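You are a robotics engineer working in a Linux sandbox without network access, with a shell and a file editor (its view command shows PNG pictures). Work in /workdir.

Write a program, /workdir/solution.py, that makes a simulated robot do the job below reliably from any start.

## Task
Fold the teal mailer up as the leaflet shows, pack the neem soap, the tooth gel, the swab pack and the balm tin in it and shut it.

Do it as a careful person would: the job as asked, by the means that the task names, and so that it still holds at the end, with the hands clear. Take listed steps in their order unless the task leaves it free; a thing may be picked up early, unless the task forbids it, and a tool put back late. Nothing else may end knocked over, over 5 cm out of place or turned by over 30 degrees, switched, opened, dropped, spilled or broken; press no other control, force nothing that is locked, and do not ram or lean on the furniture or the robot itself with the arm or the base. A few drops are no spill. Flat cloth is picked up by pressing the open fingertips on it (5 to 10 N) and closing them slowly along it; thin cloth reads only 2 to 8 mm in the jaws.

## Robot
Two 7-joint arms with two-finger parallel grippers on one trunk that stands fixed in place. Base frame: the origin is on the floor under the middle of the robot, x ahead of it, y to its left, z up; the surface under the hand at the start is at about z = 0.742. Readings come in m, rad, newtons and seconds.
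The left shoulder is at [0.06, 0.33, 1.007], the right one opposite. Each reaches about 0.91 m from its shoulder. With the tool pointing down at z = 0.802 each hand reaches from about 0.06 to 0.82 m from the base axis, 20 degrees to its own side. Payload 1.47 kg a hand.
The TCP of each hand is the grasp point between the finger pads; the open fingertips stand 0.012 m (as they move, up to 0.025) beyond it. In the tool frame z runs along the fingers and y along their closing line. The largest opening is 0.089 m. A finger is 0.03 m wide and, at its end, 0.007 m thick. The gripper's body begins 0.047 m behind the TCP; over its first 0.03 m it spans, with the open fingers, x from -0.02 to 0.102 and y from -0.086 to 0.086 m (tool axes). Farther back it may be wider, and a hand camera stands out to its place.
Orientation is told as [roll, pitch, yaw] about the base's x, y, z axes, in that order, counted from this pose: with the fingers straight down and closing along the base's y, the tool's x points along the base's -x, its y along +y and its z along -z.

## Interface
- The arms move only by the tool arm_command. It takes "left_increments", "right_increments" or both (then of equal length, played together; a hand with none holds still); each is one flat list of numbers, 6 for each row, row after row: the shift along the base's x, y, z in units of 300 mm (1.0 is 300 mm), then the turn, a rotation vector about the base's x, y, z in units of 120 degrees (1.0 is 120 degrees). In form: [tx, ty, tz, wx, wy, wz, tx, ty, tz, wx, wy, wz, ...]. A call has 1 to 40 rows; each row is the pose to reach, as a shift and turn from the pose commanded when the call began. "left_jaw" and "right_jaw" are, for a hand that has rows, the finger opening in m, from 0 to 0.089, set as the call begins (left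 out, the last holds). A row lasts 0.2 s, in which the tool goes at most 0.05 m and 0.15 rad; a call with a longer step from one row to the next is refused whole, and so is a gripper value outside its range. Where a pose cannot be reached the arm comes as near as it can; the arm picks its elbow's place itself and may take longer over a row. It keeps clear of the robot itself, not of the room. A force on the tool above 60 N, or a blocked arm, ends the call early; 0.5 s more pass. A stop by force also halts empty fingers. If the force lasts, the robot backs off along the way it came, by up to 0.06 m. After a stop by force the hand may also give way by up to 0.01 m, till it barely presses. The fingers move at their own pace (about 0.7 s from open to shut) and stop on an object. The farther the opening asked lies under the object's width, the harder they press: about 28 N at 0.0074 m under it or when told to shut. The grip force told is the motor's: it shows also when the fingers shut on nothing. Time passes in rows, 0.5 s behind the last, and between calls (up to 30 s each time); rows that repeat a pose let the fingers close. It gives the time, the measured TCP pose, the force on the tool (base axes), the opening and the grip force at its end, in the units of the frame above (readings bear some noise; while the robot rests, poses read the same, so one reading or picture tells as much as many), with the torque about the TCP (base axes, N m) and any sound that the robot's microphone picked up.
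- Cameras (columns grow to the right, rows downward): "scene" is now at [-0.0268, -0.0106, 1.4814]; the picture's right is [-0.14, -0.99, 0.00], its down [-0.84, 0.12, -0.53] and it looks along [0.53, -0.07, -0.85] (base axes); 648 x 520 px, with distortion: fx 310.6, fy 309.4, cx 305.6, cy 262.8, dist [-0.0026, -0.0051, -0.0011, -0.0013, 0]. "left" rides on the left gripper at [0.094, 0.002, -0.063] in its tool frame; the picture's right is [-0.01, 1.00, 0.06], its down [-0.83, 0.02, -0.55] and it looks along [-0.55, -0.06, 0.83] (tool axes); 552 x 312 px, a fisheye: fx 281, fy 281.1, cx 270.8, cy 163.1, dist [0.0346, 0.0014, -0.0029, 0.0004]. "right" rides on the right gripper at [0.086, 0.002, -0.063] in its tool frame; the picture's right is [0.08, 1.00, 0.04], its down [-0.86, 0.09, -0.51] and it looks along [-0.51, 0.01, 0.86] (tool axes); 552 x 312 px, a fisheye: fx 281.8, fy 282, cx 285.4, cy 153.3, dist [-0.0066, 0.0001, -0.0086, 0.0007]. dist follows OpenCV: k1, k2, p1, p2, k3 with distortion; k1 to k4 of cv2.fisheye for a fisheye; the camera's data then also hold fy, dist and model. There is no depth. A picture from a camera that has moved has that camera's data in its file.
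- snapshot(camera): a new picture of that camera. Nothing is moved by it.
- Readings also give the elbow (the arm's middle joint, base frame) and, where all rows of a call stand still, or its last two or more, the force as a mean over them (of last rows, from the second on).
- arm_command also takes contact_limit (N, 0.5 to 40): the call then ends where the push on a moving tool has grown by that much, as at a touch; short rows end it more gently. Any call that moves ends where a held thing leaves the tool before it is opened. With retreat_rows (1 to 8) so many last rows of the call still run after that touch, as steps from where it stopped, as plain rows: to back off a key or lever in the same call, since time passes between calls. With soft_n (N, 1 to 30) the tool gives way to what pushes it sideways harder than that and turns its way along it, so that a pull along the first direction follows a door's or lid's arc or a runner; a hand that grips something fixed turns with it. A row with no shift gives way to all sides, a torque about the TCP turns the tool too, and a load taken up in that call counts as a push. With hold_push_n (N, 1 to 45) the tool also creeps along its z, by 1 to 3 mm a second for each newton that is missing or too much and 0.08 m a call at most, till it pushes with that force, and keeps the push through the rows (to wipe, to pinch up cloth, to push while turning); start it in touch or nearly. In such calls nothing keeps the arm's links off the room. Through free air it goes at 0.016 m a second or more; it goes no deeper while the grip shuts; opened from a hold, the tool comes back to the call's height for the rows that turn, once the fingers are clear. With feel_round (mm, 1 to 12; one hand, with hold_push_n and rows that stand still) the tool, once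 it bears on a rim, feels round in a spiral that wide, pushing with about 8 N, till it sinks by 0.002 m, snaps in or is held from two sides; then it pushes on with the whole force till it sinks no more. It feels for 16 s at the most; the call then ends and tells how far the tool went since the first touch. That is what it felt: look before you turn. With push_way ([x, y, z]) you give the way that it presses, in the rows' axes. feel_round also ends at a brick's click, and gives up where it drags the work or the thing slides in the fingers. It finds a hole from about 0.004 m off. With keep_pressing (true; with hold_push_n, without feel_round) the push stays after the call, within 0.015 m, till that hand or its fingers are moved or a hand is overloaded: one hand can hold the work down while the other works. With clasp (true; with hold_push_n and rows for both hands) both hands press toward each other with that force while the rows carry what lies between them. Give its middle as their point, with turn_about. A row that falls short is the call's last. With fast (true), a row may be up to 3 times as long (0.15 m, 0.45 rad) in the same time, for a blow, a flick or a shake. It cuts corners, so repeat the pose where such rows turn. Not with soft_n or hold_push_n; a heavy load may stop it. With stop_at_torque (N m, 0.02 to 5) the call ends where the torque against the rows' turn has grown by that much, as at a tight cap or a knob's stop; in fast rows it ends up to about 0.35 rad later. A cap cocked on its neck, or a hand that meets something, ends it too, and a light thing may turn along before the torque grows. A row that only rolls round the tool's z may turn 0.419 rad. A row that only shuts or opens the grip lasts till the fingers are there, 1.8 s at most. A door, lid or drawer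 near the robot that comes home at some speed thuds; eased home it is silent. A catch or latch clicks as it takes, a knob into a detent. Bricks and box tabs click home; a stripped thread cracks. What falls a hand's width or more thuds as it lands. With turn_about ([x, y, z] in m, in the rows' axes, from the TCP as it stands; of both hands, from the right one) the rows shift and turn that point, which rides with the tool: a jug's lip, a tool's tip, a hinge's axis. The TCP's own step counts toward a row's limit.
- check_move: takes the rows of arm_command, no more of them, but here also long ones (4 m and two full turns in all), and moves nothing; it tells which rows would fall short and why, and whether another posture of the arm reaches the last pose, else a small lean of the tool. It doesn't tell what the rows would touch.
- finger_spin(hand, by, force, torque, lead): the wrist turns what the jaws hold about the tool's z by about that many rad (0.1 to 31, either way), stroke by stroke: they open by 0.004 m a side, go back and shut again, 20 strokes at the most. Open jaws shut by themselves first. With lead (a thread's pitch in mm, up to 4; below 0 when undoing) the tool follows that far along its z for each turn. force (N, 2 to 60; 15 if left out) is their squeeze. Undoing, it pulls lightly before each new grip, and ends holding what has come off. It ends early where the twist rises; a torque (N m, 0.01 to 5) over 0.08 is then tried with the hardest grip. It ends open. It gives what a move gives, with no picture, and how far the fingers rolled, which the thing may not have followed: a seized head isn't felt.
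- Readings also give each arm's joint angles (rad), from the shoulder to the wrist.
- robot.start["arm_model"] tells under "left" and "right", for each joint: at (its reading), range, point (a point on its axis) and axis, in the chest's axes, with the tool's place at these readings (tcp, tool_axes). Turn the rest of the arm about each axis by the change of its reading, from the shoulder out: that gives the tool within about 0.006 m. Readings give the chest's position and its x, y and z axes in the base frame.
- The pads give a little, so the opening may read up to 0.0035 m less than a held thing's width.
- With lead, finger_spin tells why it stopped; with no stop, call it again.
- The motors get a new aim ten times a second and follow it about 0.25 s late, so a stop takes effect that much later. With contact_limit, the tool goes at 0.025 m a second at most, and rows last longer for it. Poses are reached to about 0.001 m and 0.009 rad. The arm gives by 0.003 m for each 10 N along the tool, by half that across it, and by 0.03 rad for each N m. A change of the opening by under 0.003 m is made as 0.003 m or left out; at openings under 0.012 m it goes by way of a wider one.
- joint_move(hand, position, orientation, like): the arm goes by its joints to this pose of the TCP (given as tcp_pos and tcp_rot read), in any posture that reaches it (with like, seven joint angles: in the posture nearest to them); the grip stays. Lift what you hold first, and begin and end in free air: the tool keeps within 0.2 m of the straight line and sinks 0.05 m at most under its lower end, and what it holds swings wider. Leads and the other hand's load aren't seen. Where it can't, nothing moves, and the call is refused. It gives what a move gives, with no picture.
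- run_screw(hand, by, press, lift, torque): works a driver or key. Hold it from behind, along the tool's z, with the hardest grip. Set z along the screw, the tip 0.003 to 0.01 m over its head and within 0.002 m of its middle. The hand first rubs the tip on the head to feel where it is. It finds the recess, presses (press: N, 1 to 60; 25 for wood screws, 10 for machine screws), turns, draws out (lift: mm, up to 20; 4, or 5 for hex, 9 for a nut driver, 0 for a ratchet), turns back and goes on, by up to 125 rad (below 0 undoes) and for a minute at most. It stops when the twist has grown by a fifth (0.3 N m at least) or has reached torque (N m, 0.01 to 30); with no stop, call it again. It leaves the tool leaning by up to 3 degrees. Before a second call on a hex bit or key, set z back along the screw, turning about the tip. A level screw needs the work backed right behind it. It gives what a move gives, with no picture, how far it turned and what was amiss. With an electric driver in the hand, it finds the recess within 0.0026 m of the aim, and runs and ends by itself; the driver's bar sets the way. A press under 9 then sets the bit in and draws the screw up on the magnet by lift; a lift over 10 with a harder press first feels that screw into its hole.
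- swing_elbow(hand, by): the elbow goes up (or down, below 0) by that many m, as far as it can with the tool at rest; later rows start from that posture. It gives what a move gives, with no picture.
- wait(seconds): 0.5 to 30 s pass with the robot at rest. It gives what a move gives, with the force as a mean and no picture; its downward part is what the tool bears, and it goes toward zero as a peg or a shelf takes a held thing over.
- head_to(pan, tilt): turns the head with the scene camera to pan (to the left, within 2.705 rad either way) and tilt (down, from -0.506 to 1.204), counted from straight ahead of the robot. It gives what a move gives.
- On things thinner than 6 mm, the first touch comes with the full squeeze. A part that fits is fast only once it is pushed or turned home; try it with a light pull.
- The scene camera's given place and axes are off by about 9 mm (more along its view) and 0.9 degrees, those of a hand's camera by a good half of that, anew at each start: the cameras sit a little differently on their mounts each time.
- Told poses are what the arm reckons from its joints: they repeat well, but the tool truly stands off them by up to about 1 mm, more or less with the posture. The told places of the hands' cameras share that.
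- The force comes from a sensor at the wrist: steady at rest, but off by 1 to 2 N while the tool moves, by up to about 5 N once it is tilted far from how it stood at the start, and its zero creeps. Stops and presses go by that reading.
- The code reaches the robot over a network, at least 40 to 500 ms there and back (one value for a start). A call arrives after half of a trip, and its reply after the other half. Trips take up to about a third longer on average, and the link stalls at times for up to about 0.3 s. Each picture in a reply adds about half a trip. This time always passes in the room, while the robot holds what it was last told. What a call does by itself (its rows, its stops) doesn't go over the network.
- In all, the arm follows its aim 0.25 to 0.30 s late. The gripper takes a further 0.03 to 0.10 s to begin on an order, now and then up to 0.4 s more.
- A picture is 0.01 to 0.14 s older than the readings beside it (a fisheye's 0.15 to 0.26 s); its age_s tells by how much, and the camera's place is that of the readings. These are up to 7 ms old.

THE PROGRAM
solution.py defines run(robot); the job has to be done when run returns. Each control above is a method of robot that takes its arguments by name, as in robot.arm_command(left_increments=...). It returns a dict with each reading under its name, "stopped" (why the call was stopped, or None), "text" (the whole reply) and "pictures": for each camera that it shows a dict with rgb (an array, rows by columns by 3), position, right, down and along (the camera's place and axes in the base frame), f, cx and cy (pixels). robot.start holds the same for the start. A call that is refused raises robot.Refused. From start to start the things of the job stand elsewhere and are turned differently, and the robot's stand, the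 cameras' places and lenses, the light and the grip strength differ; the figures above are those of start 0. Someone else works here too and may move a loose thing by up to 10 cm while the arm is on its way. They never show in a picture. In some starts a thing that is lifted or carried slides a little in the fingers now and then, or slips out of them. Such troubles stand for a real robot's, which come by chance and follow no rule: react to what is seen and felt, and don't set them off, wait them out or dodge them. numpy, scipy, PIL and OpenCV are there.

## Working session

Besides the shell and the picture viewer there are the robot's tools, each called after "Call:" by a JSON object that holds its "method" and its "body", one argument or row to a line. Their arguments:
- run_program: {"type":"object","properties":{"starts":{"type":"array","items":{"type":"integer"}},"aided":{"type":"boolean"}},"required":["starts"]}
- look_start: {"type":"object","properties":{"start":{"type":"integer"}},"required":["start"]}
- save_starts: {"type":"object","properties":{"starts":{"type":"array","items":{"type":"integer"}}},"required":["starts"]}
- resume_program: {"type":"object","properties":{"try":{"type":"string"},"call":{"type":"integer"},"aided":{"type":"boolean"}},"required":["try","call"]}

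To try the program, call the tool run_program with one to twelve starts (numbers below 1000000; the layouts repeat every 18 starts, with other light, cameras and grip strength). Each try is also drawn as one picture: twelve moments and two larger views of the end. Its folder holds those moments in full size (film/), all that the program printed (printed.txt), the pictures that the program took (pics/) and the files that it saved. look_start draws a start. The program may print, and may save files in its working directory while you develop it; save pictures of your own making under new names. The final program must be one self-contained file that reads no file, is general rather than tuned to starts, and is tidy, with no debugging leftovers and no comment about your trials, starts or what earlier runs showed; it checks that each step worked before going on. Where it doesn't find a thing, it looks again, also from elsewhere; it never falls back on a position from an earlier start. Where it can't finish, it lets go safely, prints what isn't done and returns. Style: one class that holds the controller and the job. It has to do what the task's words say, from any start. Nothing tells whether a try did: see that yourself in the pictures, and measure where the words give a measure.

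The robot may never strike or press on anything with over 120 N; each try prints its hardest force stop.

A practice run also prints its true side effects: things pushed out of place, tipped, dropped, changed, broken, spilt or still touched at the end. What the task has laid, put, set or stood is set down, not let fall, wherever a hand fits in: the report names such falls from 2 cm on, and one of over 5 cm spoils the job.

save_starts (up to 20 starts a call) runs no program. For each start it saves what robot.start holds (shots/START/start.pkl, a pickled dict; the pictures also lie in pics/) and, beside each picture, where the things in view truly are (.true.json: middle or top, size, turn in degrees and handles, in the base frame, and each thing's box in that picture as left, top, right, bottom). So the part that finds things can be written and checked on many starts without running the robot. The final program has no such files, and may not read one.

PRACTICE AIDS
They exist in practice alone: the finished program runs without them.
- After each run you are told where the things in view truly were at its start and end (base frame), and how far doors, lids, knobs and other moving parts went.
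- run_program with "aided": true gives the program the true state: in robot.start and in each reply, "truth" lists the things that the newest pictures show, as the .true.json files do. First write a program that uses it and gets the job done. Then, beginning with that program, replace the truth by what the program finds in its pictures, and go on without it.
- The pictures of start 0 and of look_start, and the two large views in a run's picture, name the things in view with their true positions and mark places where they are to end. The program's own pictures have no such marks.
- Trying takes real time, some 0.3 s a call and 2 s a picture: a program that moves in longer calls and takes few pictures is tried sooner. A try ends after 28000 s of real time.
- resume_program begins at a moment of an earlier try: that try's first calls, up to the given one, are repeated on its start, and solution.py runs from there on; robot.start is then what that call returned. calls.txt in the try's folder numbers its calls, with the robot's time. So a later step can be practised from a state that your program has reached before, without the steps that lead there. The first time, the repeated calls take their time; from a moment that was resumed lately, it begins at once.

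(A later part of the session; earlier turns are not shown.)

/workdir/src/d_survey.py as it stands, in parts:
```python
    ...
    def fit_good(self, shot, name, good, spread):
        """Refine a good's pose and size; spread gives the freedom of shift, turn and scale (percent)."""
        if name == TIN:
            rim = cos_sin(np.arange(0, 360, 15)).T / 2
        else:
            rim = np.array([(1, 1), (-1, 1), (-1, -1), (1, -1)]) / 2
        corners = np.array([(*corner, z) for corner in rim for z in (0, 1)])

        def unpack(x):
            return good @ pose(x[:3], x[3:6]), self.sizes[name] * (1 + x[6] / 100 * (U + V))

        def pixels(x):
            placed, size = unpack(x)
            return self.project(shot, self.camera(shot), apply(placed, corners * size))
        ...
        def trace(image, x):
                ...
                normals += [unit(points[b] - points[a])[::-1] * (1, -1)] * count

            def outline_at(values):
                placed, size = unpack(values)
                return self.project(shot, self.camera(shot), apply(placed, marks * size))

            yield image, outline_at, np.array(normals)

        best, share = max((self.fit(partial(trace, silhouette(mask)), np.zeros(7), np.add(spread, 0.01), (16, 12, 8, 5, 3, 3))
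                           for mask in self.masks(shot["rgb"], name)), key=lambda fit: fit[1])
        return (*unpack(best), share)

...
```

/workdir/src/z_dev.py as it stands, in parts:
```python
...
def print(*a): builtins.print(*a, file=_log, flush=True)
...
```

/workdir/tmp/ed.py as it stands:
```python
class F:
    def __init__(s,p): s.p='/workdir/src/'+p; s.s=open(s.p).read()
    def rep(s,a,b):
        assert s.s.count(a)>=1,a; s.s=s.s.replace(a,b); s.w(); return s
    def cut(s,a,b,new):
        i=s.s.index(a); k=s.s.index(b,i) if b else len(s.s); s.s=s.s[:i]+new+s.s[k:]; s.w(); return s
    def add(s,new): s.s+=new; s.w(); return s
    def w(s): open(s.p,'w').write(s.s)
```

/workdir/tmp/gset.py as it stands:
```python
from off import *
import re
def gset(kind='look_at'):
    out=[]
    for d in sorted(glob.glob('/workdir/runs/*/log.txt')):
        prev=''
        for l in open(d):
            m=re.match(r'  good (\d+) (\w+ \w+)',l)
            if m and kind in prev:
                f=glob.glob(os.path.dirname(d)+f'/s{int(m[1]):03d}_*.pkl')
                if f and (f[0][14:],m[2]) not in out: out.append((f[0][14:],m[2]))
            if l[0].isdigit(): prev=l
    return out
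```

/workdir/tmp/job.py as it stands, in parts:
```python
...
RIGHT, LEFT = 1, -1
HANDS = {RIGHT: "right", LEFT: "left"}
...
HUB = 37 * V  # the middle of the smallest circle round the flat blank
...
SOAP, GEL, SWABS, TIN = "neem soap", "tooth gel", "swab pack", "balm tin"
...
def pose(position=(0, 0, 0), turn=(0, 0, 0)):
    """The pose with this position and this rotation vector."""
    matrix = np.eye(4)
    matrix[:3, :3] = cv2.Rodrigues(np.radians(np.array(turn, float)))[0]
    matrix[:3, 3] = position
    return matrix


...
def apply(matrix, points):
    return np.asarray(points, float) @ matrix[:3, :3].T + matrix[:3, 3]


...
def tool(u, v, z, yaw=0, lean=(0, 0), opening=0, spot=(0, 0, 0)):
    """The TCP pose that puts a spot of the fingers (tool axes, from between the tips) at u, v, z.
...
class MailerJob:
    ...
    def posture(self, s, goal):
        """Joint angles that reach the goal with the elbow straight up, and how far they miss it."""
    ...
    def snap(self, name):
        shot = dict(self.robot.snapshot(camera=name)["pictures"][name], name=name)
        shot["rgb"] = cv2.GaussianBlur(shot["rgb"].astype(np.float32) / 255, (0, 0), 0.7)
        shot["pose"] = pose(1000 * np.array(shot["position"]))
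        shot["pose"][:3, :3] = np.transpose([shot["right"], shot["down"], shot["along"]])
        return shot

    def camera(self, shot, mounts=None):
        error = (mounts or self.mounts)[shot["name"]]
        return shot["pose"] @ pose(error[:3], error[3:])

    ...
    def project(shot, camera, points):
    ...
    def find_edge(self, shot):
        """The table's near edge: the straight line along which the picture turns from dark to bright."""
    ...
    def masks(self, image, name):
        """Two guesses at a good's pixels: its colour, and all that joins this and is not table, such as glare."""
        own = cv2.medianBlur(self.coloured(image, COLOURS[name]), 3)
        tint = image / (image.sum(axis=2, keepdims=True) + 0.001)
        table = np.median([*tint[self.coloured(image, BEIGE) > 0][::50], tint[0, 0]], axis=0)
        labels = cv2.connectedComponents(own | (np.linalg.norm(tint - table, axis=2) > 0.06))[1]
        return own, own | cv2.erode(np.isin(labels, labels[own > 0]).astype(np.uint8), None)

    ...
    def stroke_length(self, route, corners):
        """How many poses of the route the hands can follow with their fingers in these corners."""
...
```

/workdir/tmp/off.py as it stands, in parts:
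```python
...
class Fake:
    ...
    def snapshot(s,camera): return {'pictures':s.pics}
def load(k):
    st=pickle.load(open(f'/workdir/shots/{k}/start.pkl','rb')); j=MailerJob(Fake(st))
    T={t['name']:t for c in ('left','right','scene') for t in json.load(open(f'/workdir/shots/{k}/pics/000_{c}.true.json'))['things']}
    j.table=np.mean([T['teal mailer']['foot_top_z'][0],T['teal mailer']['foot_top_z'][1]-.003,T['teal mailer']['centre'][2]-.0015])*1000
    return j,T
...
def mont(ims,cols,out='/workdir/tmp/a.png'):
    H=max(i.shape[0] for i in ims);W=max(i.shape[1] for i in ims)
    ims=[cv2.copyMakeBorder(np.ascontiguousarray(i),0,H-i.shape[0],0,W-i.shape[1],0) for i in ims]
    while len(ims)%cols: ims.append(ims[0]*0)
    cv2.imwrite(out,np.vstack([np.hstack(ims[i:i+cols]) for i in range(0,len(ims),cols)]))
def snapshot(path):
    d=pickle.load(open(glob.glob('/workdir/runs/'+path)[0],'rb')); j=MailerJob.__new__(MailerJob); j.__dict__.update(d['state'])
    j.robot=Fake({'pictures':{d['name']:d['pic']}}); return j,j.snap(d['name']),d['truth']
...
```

View /workdir/tmp/a.png

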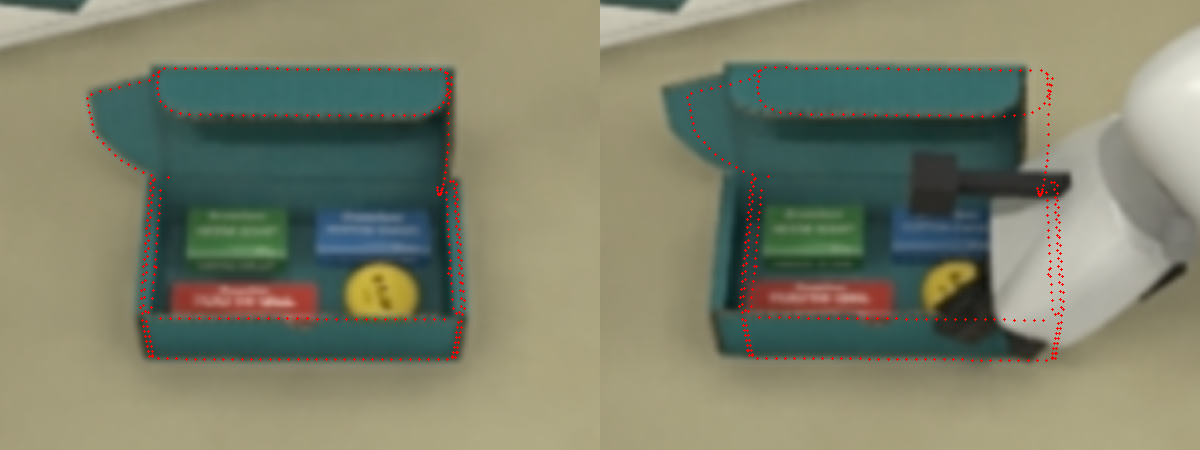

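```bash
cd /workdir && ./lx 066_start11 34 135 190 | grep -E "slide|locate|LETGO|release|NEAR" | head -50; ./lx 066_start11 185 200 190 | grep -v find_goods; echo; ./lx 066_start12 34 48
```

```text
34 slide_to_brink joint R[-266,414,247]w88 
35 slide_to_brink joint L[467,95,247]w88 
  locate 36 [613.4   9] -156.4 98 err [ 1.4 -0] -0.4 [0] 
56 release R[-361,157,7]w50 
84 release L[293,-134,8]w37 
88 slide_to_brink joint R[-95,224,91]w50 
89 slide_to_brink joint L[155,-74,89]w37 
90 slide_to_brink L[156,-74,14]w0g22 R[-95,225,14]w0g23 
91 slide_to_brink L[156,-75,0]w0g22 R[-96,225,-0]F[1,1,3]w0g23 
92 slide_to_brink L[136,144,0]F[3,-1,4]w0g22 R[-202,-32,0]F[-2,1,3]w0g23 M[27,17,2]y72t0 
93 slide_to_brink L[156,-74,89]w0g22 R[-95,225,89]w0g23 M[7,8,2]y-5t0 
94 slide_to_brink joint R[331,380,234]w0g22 
95 slide_to_brink joint L[176,-405,235]w0g22 
  locate 96 [587.2  27] -84.8 98 err [1.2 0] -0.8 [0] 
98 slide_to_brink joint R[-96,225,89]w0g23 
99 slide_to_brink joint L[156,-74,89]w0g22 
100 slide_to_brink L[157,-75,15]w0g22 R[-96,225,14]w0g22 
101 slide_to_brink L[157,-74,0]F[1,0,3]w0g22 R[-96,225,0]F[1,0,3]w0g23 
102 slide_to_brink L[155,-62,0]F[0,-3,4]w0g22 R[-119,201,0]F[2,2,5]w0g23 
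103 slide_to_brink L[157,-74,89]w0g22 R[-94,225,87]w0g23 M[4,9,2]y-6t0 
104 slide_to_brink joint R[333,376,235]w0g23 
105 slide_to_brink joint L[172,-407,235]w0g22 
  locate 106 [589.4  27] -84.4 97 err [1.4 0] -0.4 [0] 
108 slide_to_brink joint R[-96,224,90]w0g22 
109 slide_to_brink joint L[156,-75,90]w0g22 
110 slide_to_brink L[156,-75,14]w0g22 R[-96,225,15]w0g23 
111 slide_to_brink L[156,-75,0]F[-1,0,2]w0g22 R[-96,225,-0]F[0,0,2]w0g22 
112 slide_to_brink L[158,-63,-0]F[0,-3,4]w0g22 R[-117,200,-0]F[1,2,3]w0g22 
113 slide_to_brink L[156,-75,90]w0g22 R[-95,225,89]w0g22 M[4,8,2]y-5t0 
114 slide_to_brink joint R[334,374,235]w0g22 
115 slide_to_brink joint L[169,-408,235]w0g22 
  locate 116 [589.5  27] -83.9 98 err [ 1.5 -0] -0.9 [0] 
118 slide_to_brink joint R[-95,225,90]w0g23 
119 slide_to_brink joint L[156,-74,89]w0g22 
120 slide_to_brink L[157,-75,14]w0g21 R[-96,225,16]w0g23 
121 slide_to_brink L[156,-75,0]F[0,-1,3]w0g22 R[-95,225,-0]F[0,0,2]w0g23 
122 slide_to_brink L[158,-62,0]F[0,-3,4]w0g22 R[-117,201,-0]F[2,1,3]w0g22 
123 slide_to_brink L[157,-75,90]w0g22 R[-95,224,90]w0g23 M[3,8,2]y-5t0 
124 slide_to_brink joint R[338,371,235]w0g22 
125 slide_to_brink joint L[166,-409,235]w0g23 
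  locate 126 [590.7  28] -83.3 98 err [1.7 0] -0.3 [0] 
128 slide_to_brink joint R[-96,225,90]w0g23 
129 slide_to_brink joint L[157,-74,89]w0g22 
130 slide_to_brink L[157,-74,14]w0g22 R[-95,224,15]w0g23 
131 slide_to_brink L[157,-74,0]F[0,-1,3]w0g22 R[-95,224,-0]w0g22 
132 slide_to_brink L[156,-67,0]F[-1,-2,3]w0g22 R[-109,204,-0]F[1,1,3]w0g23 
133 slide_to_brink L[157,-74,90]w0g22 R[-95,225,89]w0g23 M[1,7,2]y-4t0 
134 slide_to_brink joint R[329,379,236]w0g23 
135 slide_to_brink joint L[176,-405,236]w0g22 
  locate 136 [592.3  28] -83.8 98 err [ 1.3 -0] -0.8 [0] 
185 let_go R[-95,224,206]w14  right hand out of reach, approached as far as the arm can: r
while letting go: the right hand fell short of its aim
186 release L[157,-75,89]w14 
187 let_go L[157,-75,219]w14 
188 let_go joint R[332,378,234]w14 
189 let_go joint L[174,-406,235]w14 
the blank could not be brought to the table's edge; trying again
  locate 190 [592.9  32] -82.9 98 err [1.9 0] -0.9 [0] 
192 slide_to_brink joint R[-95,225,89]w14 
193 slide_to_brink joint L[156,-74,89]w14 
194 slide_to_brink L[157,-75,15]w0g23 R[-96,224,15]w0g23 
195 slide_to_brink L[156,-75,0]F[0,-1,3]w0g23 R[-96,224,0]F[1,0,2]w0g23 
196 slide_to_brink L[159,-63,0]F[-1,-2,4]w0g22 R[-106,209,0]F[2,0,3]w0g23 
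197 slide_to_brink L[156,-75,90]w0g23 R[-96,225,90]w0g23 M[0,3,2]y-4t0 
198 slide_to_brink joint R[333,377,235]w0g23 
199 slide_to_brink joint L[173,-406,235]w0g22 
  locate 200 [592.8  32] -82.8 98 err [ 1.8 -0] -0.8 [0] 

34 slide_to_brink joint R[-413,435,247]w89 
35 slide_to_brink joint L[306,85,246]w88 
  locate 36 [551.5 161] -154.1 97 err [0.5 0] -0.1 [0] 
39 look_at joint L[85,-240,94]w88 
40 look_at L[86,-240,94]w88 
  good 41 tooth gel err [0.3 1.  0] 0.0 t0 size err [1.4 0.6 0. ] share 0.64
42 look_at joint L[86,-240,94]w88 
LETGO a move was refused: it found no way there; nothing moved ['fold_front:910', 'slide_to_brink:859', 'make_room:807', 'park:792', 'pick:719', 'look_at:699', 'swing:251
43 release L[86,-240,94]w88 
44 let_go L[86,-240,225]w88 
45 let_go joint L[306,86,247]w88 
a move was refused: it found no way there; nothing moved; trying again
  locate 46 [551.5 161] -154.1 97 err [0.5 0] -0.1 [0] 
```

```bash
cd /workdir/tmp && cat > t7.py <<'E'
from off import *
import job
pairs = [{s: (s * 153, 71) for s in HANDS}]
pairs += [{s: (side * u, v), -s: (-side * 153, -71)} for u, v in ((153, 71), (92, 221)) for side in (1, -1) for s in HANDS]
j,T=load(11)
for edge in (250,300,350,380,404,415):
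  j.edge=np.poly1d([0,edge])
  for d in (180,150,120,100):
    hub=max(edge+d,440); row=''
    for yaw in range(-180,-10,12):
        route=[pose((hub,0,j.table),(y-90)*Z)@pose(-HUB) for y in np.arange(yaw,0,2.0)]
        n=max(j.stroke_length(route,p) for p in pairs)
        row+=f'{2*n:4d}' if n<len(route) else '   *'
    print(edge,hub,row)
j,T=load(11); print(j.find_edge(j.snap('scene')))
print([ (k,round(load(k)[1]['teal mailer']['yaw']+90+180)%360-180, np.round(load(k)[0].find_edge(load(k)[0].snap('scene')).c,2).tolist()) for k in range(18)])
for r in (690,710,730,750):
  for z in (0,40,90):
    g=pose((60+r*.95,-330+r*.31,j.table),-90*Z)@tool(0,0,z,yaw=-135); q,m=j.posture(RIGHT,g); print(r,z,round(q[3],2),round(m,1),end=' | ')
  print()
E
python3 t7.py
```

```text
250 440   76  64  52  40  28  16   4   0   *   *   *   *   *   *   *
250 440   76  64  52  40  28  16   4   0   *   *   *   *   *   *   *
250 440   76  64  52  40  28  16   4   0   *   *   *   *   *   *   *
250 440   76  64  52  40  28  16   4   0   *   *   *   *   *   *   *
300 480  122 110  98  86  74   *   *   *   *   *   *   *   *   *   *
300 450   94  82  70  86  74  62  50   *   *   *   *   *   *   *   *
300 440   76  64  52  40  28  16   4   0   *   *   *   *   *   *   *
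300 440   76  64  52  40  28  16   4   0   *   *   *   *   *   *   *
350 530  122 110  98  86  74  62  50  94   *   *   *   *   *   *   *
350 500   94  82  98  86  74  62   *   *   *   *   *   *   *   *   *
350 470   94  82  70  86  74  62  50   *   *   *   *   *   *   *   *
350 450   94  82  70  86  74  62  50  38   *   *   *   *   *   *   *
380 560  116 104  92  80  68  56  44  32   *   *   *   *   *   *   *
380 530   92  80  98  86  74  62  50  94   *   *   *   *   *   *   *
380 500   94  82  70  86  74  62  50   *   *   *   *   *   *   *   *
380 480   94  82  70  86  74  62  50  38   *   *   *   *   *   *   *
404 584  108  96  84  72  60  48  36  24  12   *   *   *   *   *   *
404 554   80  68  94  82  70  58  46  34   *   *   *   *   *   *   *
404 524   94  82  70  86  74  62  50   *   *   *   *   *   *   *   *
404 504   94  82  70  86  74  62  50  38   *   *   *   *   *   *   *
415 595  104  92  80  68  56  44  32  20   8   *   *   *   *   *   *
415 565   74  62  90  78  66  54  42  30   *   *   *   *   *   *   *
415 535   88  76  64  86  74  62  50  94  82  70   *   *   *   *   *
415 515   94  82  70  86  74  62  50  38   *   *   *   *   *   *   *
 
-0.07 x + 404
[(0, -10, [0.03, 335.0]), (1, -6, [0.07, 412.0]), (2, -16, [0.02, 386.0]), (3, 12, [0.13, 368.0]), (4, -23, [-0.09, 363.0]), (5, -171, [-0.07, 330.0]), (6, -101, [-0.01, 294.0]), (7, -29, [0.06, 411.0]), (8, -10, [-0.13, 278.0]), (9, 20, [0.02, 336.0]), (10, -18, [-0.05, 371.0]), (11, -156, [-0.07, 404.0]), (12, -154, [0.12, 353.0]), (13, -18, [0.04, 307.0]), (14, 27, [0.07, 245.0]), (15, 178, [0.05, 321.0]), (16, -10, [-0.04, 375.0]), (17, -142, [0.09, 329.0])]
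690 0 1.07 0.0 | 690 40 1.05 0.0 | 690 90 0.99 0.0 | 
710 0 0.84 0.0 | 710 40 0.81 0.0 | 710 90 0.71 0.0 | 
730 0 0.3 5.3 | 730 40 0.21 6.5 | 730 90 0.14 11.9 | 
750 0 0.6 25.1 | 750 40 0.66 25.9 | 750 90 0.59 32.1 | 
```

```bash
cd /workdir/tmp && cat t2.py; python3 - <<'E'
from off import *
ims=[]
for p in ('066_start12/s041*','061_start6/s406*','061_start2/s041*','061_start1/s377*'):
    j,s,T=snapshot(p); t=[t for t in T if t['name']==GEL][0]
    c=j.project(s,j.camera(s),np.array(t['centre'])*1000).astype(int)
    g=pose(np.array(t['centre'])*1000,t['yaw']*Z); P=j.project(s,j.camera(s),apply(g,np.array([(a,b,c_) for a in(-.5,.5) for b in (-.5,.5) for c_ in (-.5,.5)])*t['size']*1000))
    im=(s['rgb'][...,::-1]*255).astype(np.uint8).copy(); m=j.masks(s['rgb'],GEL); mm=np.dstack([m[0]*255,m[1]*255,m[1]*0]).astype(np.uint8)
    for p_ in P: cv2.circle(mm,tuple(np.round(p_).astype(int).tolist()),1,(0,0,255),-1)
    for i in (im,mm): ims.append(cv2.resize(i[max(c[1]-75,0):c[1]+75,max(c[0]-60,0):c[0]+60],None,fx=1.3,fy=1.3))
mont(ims,8)
E
```

```text
from gset import *
import sys
for kind in sys.argv[1:]:
  G=gset(kind); E={}
  for p,name in G:
    j,s,T=snapshot(p)
    t=[t for t in T if t['name']==name][0]
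    if kind=='look_at': j.sizes={k:np.array(v,float) for k,v in SIZES.items()}
    else: j.sizes[name]=np.array(t['size'])*1000
    g=j.spot_goods(s,[name],0 if kind=='look_at' else 3).get(name)
    if g is None: print('miss',p,name); continue
    g2,size,sh=j.fit_good(s,name,g,(6,6,0,0,0,10,5*(kind=='look_at')))
    e=np.r_[(g2[:2,3]-np.array(t['centre'][:2])*1000),size[:2]-np.array(t['size'][:2])*1000,sh,np.linalg.norm(g[:2,3]-np.array(t['centre'][:2])*1000)]
    E.setdefault(name,[]).append(e)
    if abs(e[:4]).max()>3.5 or sh<.6: print(p,name,e)
  for n,e in E.items(): print(kind,n,len(e),np.mean(e,0),np.std(e,0))
```

View /workdir/tmp/a.png

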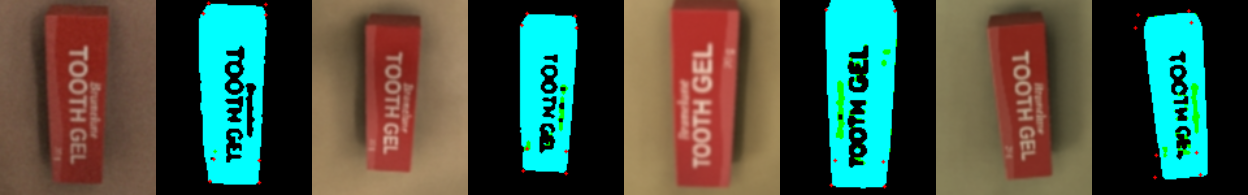

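```bash
cd /workdir/tmp && python3 - <<'E'
from ed import F
f=F('d_survey.py')
f.rep('''                return self.project(shot, self.camera(shot), apply(placed, marks * size))
''','''                return self.project(shot, self.camera(shot), apply(placed, marks * size)) + values[7] * np.array(normals)
''').rep('np.zeros(7), np.add(spread, 0.01), (16','np.zeros(8), np.add((*spread, 1), 0.01), (16')
f.rep('''        """Refine a good's pose and size; spread gives the freedom of shift, turn and scale (percent)."""
''','''        """Refine a good's pose and size; spread gives the freedom of shift, turn and scale (percent).

        An eighth parameter takes up how far blur widens the good in the picture.
        """
''')
E
python3 t2.py look_at | cut -c1-150; python3 t2.py contents | tail -4; cat gset.py
```

```text
051_start14/s072_right.pkl swab pack [-4.37 -3.52 -1.69 -0.75  0.88  4.49]
059_start1/s041_right.pkl tooth gel [4.15 0.15 0.27 0.04 0.98 5.42]
059_start3/s364_right.pkl tooth gel [14.57 11.55  1.31  0.22  0.59 17.48]
059_start5/s041_right.pkl tooth gel [ 0.28  0.07 -4.09 -1.9   0.99  2.92]
059_start5/s400_right.pkl tooth gel [ 0.7  -0.02 -3.72 -1.79  1.    3.54]
061_start1/s041_right.pkl tooth gel [ 4.   -0.11  0.68  0.16  0.99  5.1 ]
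061_start1/s377_right.pkl tooth gel [4.51 0.95 0.75 0.19 0.99 5.31]
061_start3/s393_right.pkl tooth gel [10.88  7.03 -3.58 -1.2   0.65 16.04]
061_start8/s041_right.pkl tooth gel [-17.01   0.16   4.23   0.94   0.6   24.08]
061_start9/s075_right.pkl tooth gel [ 22.4  -16.9   -0.59  -0.17   0.55  28.47]
066_start1/s041_right.pkl tooth gel [ 4.01  0.27 -0.19 -0.09  0.98  4.81]
066_start1/s387_right.pkl tooth gel [4.37 0.27 0.86 0.22 1.   5.39]
066_start13/s339_right.pkl neem soap [ 7.23  5.55  2.62  1.15  0.4  16.66]
066_start14/s076_right.pkl swab pack [-4.34 -3.29 -1.52 -0.67  0.9   4.49]
066_start15/s081_right.pkl tooth gel [11.54 17.99 -0.04 -0.56  0.51 21.46]
066_start17/s041_left.pkl tooth gel [-0.79  0.02 -3.51 -1.44  0.96  1.72]
066_start3/s413_right.pkl tooth gel [10.34  7.21  3.6   0.88  0.61 14.7 ]
066_start4/s099_left.pkl tooth gel [ 0.29  0.75 -3.95 -1.11  0.99  2.62]
look_at swab pack 44 [-0.21 -0.46 -0.2  -0.18  0.97  2.27] [1.49 1.61 1.21 0.6  0.03 1.14]
look_at balm tin 41 [ 0.16  0.14 -0.53 -0.53  0.87  2.11] [0.95 0.95 0.62 0.62 0.05 1.54]
look_at tooth gel 74 [ 1.24  0.54 -0.72 -0.48  0.95  4.08] [4.32 3.44 1.68 0.57 0.11 5.16]
look_at neem soap 38 [0.21 0.3  1.13 0.56 0.94 2.37] [1.62 1.46 0.75 0.44 0.09 3.2 ]
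contents swab pack 85 [ 0.69 -1.13 -0.   -0.    0.96  2.1 ] [1.06 1.73 0.   0.   0.07 1.07]
contents neem soap 64 [ 0.4   1.   -0.   -0.    0.96  2.61] [1.38 3.11 0.   0.   0.09 2.74]
contents balm tin 42 [ 2.67 -0.62 -0.   -0.    0.79  3.91] [3.02 1.04 0.   0.   0.12 2.34]
contents tooth gel 21 [-0.1   0.83 -0.   -0.    0.89  1.86] [0.83 1.42 0.   0.   0.04 0.91]
from off import *
import re
def gset(kind='look_at'):
    out=[]
    for d in sorted(glob.glob('/workdir/runs/*/log.txt')):
        prev=''
        for l in open(d):
            m=re.match(r'  good (\d+) (\w+ \w+)',l)
            if m and kind in prev:
                f=glob.glob(os.path.dirname(d)+f'/s{int(m[1]):03d}_*.pkl')
                if f and (f[0][14:],m[2]) not in out: out.append((f[0][14:],m[2]))
            if l[0].isdigit(): prev=l
    return out
```

```bash
cd /workdir && show(){ n=$(grep -B1 -m${4:-1} "LETGO $2" runs/$1/log.txt | grep -E '^ *(locate )?[0-9]+ ' | tail -1 | grep -oE '[0-9]+' | head -1); echo "== $1"; G=1 ./lx $1 $((n-$3)) $n 160 | grep -v -E "inspect|leave_front"; }; show 066_start4 "the jaws did not" 12; show 066_start13 "the right hand met" 3; show 066_start13 "stopped in" 7;  show 066_start14 "the right hand met" 9; show 066_start14 "stopped in" 4; show 066_start15 "the front wall" 7; show 066_start15 "the right wing" 20
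```

```text
== 066_start4
35 slide_to_brink joint L[-147,-205,246]w88 
  locate 36 [470.6 182] -23.1 98 err [-0.4  0] -0.1 [0] 
39 look_at joint L[-102,-176,94]w88 
40 look_at L[-103,-176,95]w88 
  good 41 neem soap err [0.6 0.5 0] 0.4 t0 size err [1.5 0.7 1. ] share 0.89
42 pick L[-136,-189,37]w56 
43 pick L[-136,-188,12]w56 
44 squeeze L[-137,-188,11]w44 
45 squeeze L[-137,-189,10]w42 
46 squeeze L[-137,-189,10]w38 
47 squeeze L[-137,-189,10]w36 
LETGO the jaws did not take the neem soap ['fold_front:910', 'slide_to_brink:859', 'make_room:807', 'park:792', 'pick:724', 'squeeze:749']
== 066_start13
56 look_at R[306,172,95]w88 
  good 57 tooth gel err [ 1.8 -5.2  1. ] -0.2 t0 size err [7.4 1.6 1. ] share 0.80
58 pick R[308,174,34]w42 
59 pick R[308,176,19]w42  STOP force on the tool changed
LETGO the right hand met something on its way ['fold_front:910', 'slide_to_brink:859', 'make_room:807', 'park:792', 'pick:723', 'reach:217']
== 066_start13
343 squeeze R[311,-28,12]w65g1 
344 squeeze R[311,-28,12]w65g18 
345 pick R[311,-28,42]w65g17 
346 stow R[221,-28,42]w65g17 
  locate 347 [472.1   0] 1.1 88 err [ 2.1 -0] 0.1 [90] 
  good 348 neem soap err [3.1 0.7 1] 0.4 t0 size err [1.4 0.4 0. ] share 0.92
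  hold [1.4 1.9 0] [ 1.5  1.8 -0] 0.9196428571428571
349 stow R[126,-18,76]w61  STOP held thing left the tool;
350 stow R[311,-27,42]w61 
LETGO STOP held thing left the tool; the commanded pose is now the measured one ['pack:1214', 'stow:1160', 'go:212', 'move:207']
== 066_start14
361 stow R[32,17,72]w74g2 swab[32,21,74]y1t0 
362 stow R[32,18,35]w74g2 swab[32,22,37]y1t0 
363 stow R[40,29,36]w74g2 swab[39,32,38]y0t0 
364 stow R[40,28,12]w74g2 swab[38,31,14]y0t0 LID=-1 STOP force on the tool change
365 release R[41,28,13]w78 M[5,0,1]y1t0 
366 stow R[41,29,89]w78 
367 spread R[-41,25,84]w42 M[5,-3,1]y1t0 
368 spread R[-41,27,78]F[0,0,2]w42  STOP force on the tool changed
LETGO the right hand met something on its way ['pack:1216', 'push_swabs_aside:1184', 'spread:1173', 'reach:217']
== 066_start14
455 squeeze L[-375,87,8]w30 
456 squeeze L[-375,87,8]w27g6 
457 pick L[-374,87,39]w27g5 
458 stow L[-322,47,39]w24  STOP held thing left the tool; 
459 stow L[-375,87,38]w24 
LETGO STOP held thing left the tool; the commanded pose is now the measured one ['pack:1214', 'stow:1156', 'go:212', 'move:207']
== 066_start15
150 fold_front R[20,-121,-28]w0g21 
151 fold_front L[6,11,5]F[-3,-1,25]w0g22 R[18,-32,21]w0g21 M[2,7,2]y1t0 FW=4
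152 fold_front R[18,-32,21]w0g21 
153 fold_front R[23,-88,35]w0g21 
154 fold_front L[5,10,106]w0g23 R[43,-97,115]w0g20 
155 fold_front joint R[443,-54,235]w0g21 
156 fold_front joint L[-355,-17,235]w0g23 
  locate 157 [379.9  44] 4.5 err [-1.1  0] 0.5 [0, 4, 0, 0] 
LETGO the front wall does not stand ['fold_front:924']
the front wall does not stand; trying again
  locate 158 [380.2  44] 4.5 97 err [-0.8  0] 0.5 [0] 
== 066_start15
548 fold_wing joint R[242,-0,120]w89 
549 fold_wing R[121,97,103]F[2,0,-1]w40 
550 fold_wing R[89,45,103]F[4,1,-2]w40 M[-3,2,2]y0t0 Rwg=81
551 fold_wing R[45,53,103]F[1,-2,0]w40g1 LID=-2 Rwg=147
552 fold_wing R[44,53,103]F[1,-2,-1]w33g1 LID=-4 Rwg=148
553 fold_wing R[43,49,104]F[2,-1,-2]w33g1 Rwg=141
554 fold_wing R[43,50,104]w27 Rwg=145
555 fold_wing R[42,47,103]F[2,0,-2]w27g1 LID=-2
556 fold_wing R[41,46,104]w22g1 LID=-0 Rwg=152
557 fold_wing R[39,44,104]F[3,1,-2]w22g2 
558 fold_wing R[39,44,104]F[3,1,-2]w22g1 
559 fold_wing R[45,25,104]w62 Rwg=89
560 fold_wing R[233,-0,120]F[1,0,-2]w62 
  locate 568 [471.5   1] -0.3 err [-0.5 -0] -0.3 [90, 83] 
LETGO the right wing does not stay folded ['fold_wing:1274']
```

```bash
cd /workdir && ./lx 066_start15 141 151; ./lx 066_start15 158 172; for r in runs/066_start*; do echo -n "${r#runs/066_start}: "; grep -E "squeeze" $r/log.txt | sed -E 's/^([0-9]+) .*\]w([0-9]+)g([0-9]+).*/\1 \2 \3/' | awk '{ if($1!=p+1&&NR>1){ printf "%d:%s>%s/%sN ", n, w0, w, g; n=0} if(n==0)w0=$2; n++; p=$1; w=$2; g=$3} END{printf "%d:%s>%s/%sN\n", n,w0,w,g}'; done; ./lx 066_start14 446 457
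```

```text
141 slide_to_brink joint L[-354,-27,236]w0g23 
  locate 142 [374.2  45] 2.5 98 err [-0.8 -0] 0.5 [0] 
144 fold_front joint L[5,10,106]w0g23 
145 fold_front L[5,11,26]w0g22 
146 fold_front L[5,7,5]F[-7,-8,29]w0g22 
  locate 147 [374.2  46] 2.6 85 err [-0.8  0] 0.6 [0] 
148 fold_front joint R[50,-126,90]w0g21 
149 fold_front R[21,-122,10]w0g21 
150 fold_front R[20,-121,-28]w0g21 
151 fold_front L[6,11,5]F[-3,-1,25]w0g22 R[18,-32,21]w0g21 M[2,7,2]y1t0 FW=4
160 slide_to_brink joint R[156,75,90]w0g21 
161 slide_to_brink joint L[-156,74,89]w0g22 
162 slide_to_brink L[-157,75,15]w0g23 R[157,75,15]w0g21 
163 slide_to_brink L[-157,74,-0]F[0,-1,3]w0g23 R[156,75,-0]F[1,-1,2]w0g21 
164 slide_to_brink L[-149,71,0]F[-1,0,3]w0g23 R[155,47,-0]F[0,1,2]w0g22 M[-3,-9,2]y-5t0 
165 slide_to_brink L[-156,74,90]w0g22 R[157,75,90]w0g20 
166 slide_to_brink joint R[446,-27,235]w0g21 
167 slide_to_brink joint L[-354,-28,235]w0g23 
  locate 168 [369.5  47. ] 0.3 98 err [-0.5 -0. ] 0.3 [0] 
170 fold_front joint L[5,10,106]w0g22 
171 fold_front L[5,10,26]w0g23 
172 fold_front L[6,7,5]F[-5,-8,29]w0g22 
  locate 173 [369.4  47. ] 0.4 85 err [-0.6 -0. ] 0.4 [0] 
0: 13:37>34/2N 4:51>49/18N 15:30>25/2N 13:75>72/2N 4:70>64/18N 2:50>49/17N 13:29>25/2N
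1: 13:29>25/2N 4:49>47/17N 9:75>72/1N 3:78>73/17N 3:49>47/17N 11:28>25/2N
10: 4:68>63/19N 3:49>46/16N 15:31>28/2N 13:83>79/2N 4:69>63/17N 3:50>46/16N 13:32>28/2N
11: 9:41>38/2N 15:29>25/3N
12: 0:>/N
13: 3:68>64/18N 3:48>45/17N 13:78>73/2N 3:67>65/18N 3:68>64/18N 3:49>46/17N 13:31>27/2N
14: 3:46>42/18N 3:49>47/17N 8:36>35/3N 11:30>27/2N 15:79>74/2N 3:73>68/18N 3:49>47/17N 15:31>27/6N 15:31>27/3N
15: 11:36>34/2N 3:53>51/17N 9:31>28/2N 3:70>67/18N 22:75>68/2N 3:71>67/18N 3:53>51/17N 13:32>28/2N
16: 15:32>28/2N 3:47>45/17N 11:39>36/2N 15:81>77/1N 2:68>66/24N 2:45>45/19N 13:31>28/2N
17: 15:32>28/3N 3:71>69/18N 13:40>36/2N 15:81>77/2N 3:72>69/18N 2:51>49/18N 15:32>28/2N
3: 9:28>26/1N 3:74>71/15N 13:42>38/1N 15:86>81/2N 3:74>70/19N 3:50>48/17N 9:29>26/2N
4: 4:44>36/0N 1:the>the/jawsN 13:40>36/2N 4:50>48/17N 9:32>29/2N 22:83>76/2N 3:70>66/18N 2:50>48/27N 13:33>29/2N
446 squeeze L[-375,87,8]w29 
447 squeeze L[-375,87,8]w32 
448 squeeze L[-375,87,8]w28 
449 squeeze L[-375,87,8]w31 
450 squeeze L[-375,87,8]w27 
451 squeeze L[-375,87,8]w31 
452 squeeze L[-375,87,8]w27 
453 squeeze L[-375,87,8]w30 
454 squeeze L[-375,87,8]w27g1 
455 squeeze L[-375,87,8]w30 
456 squeeze L[-375,87,8]w27g6 
457 pick L[-374,87,39]w27g5 
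```

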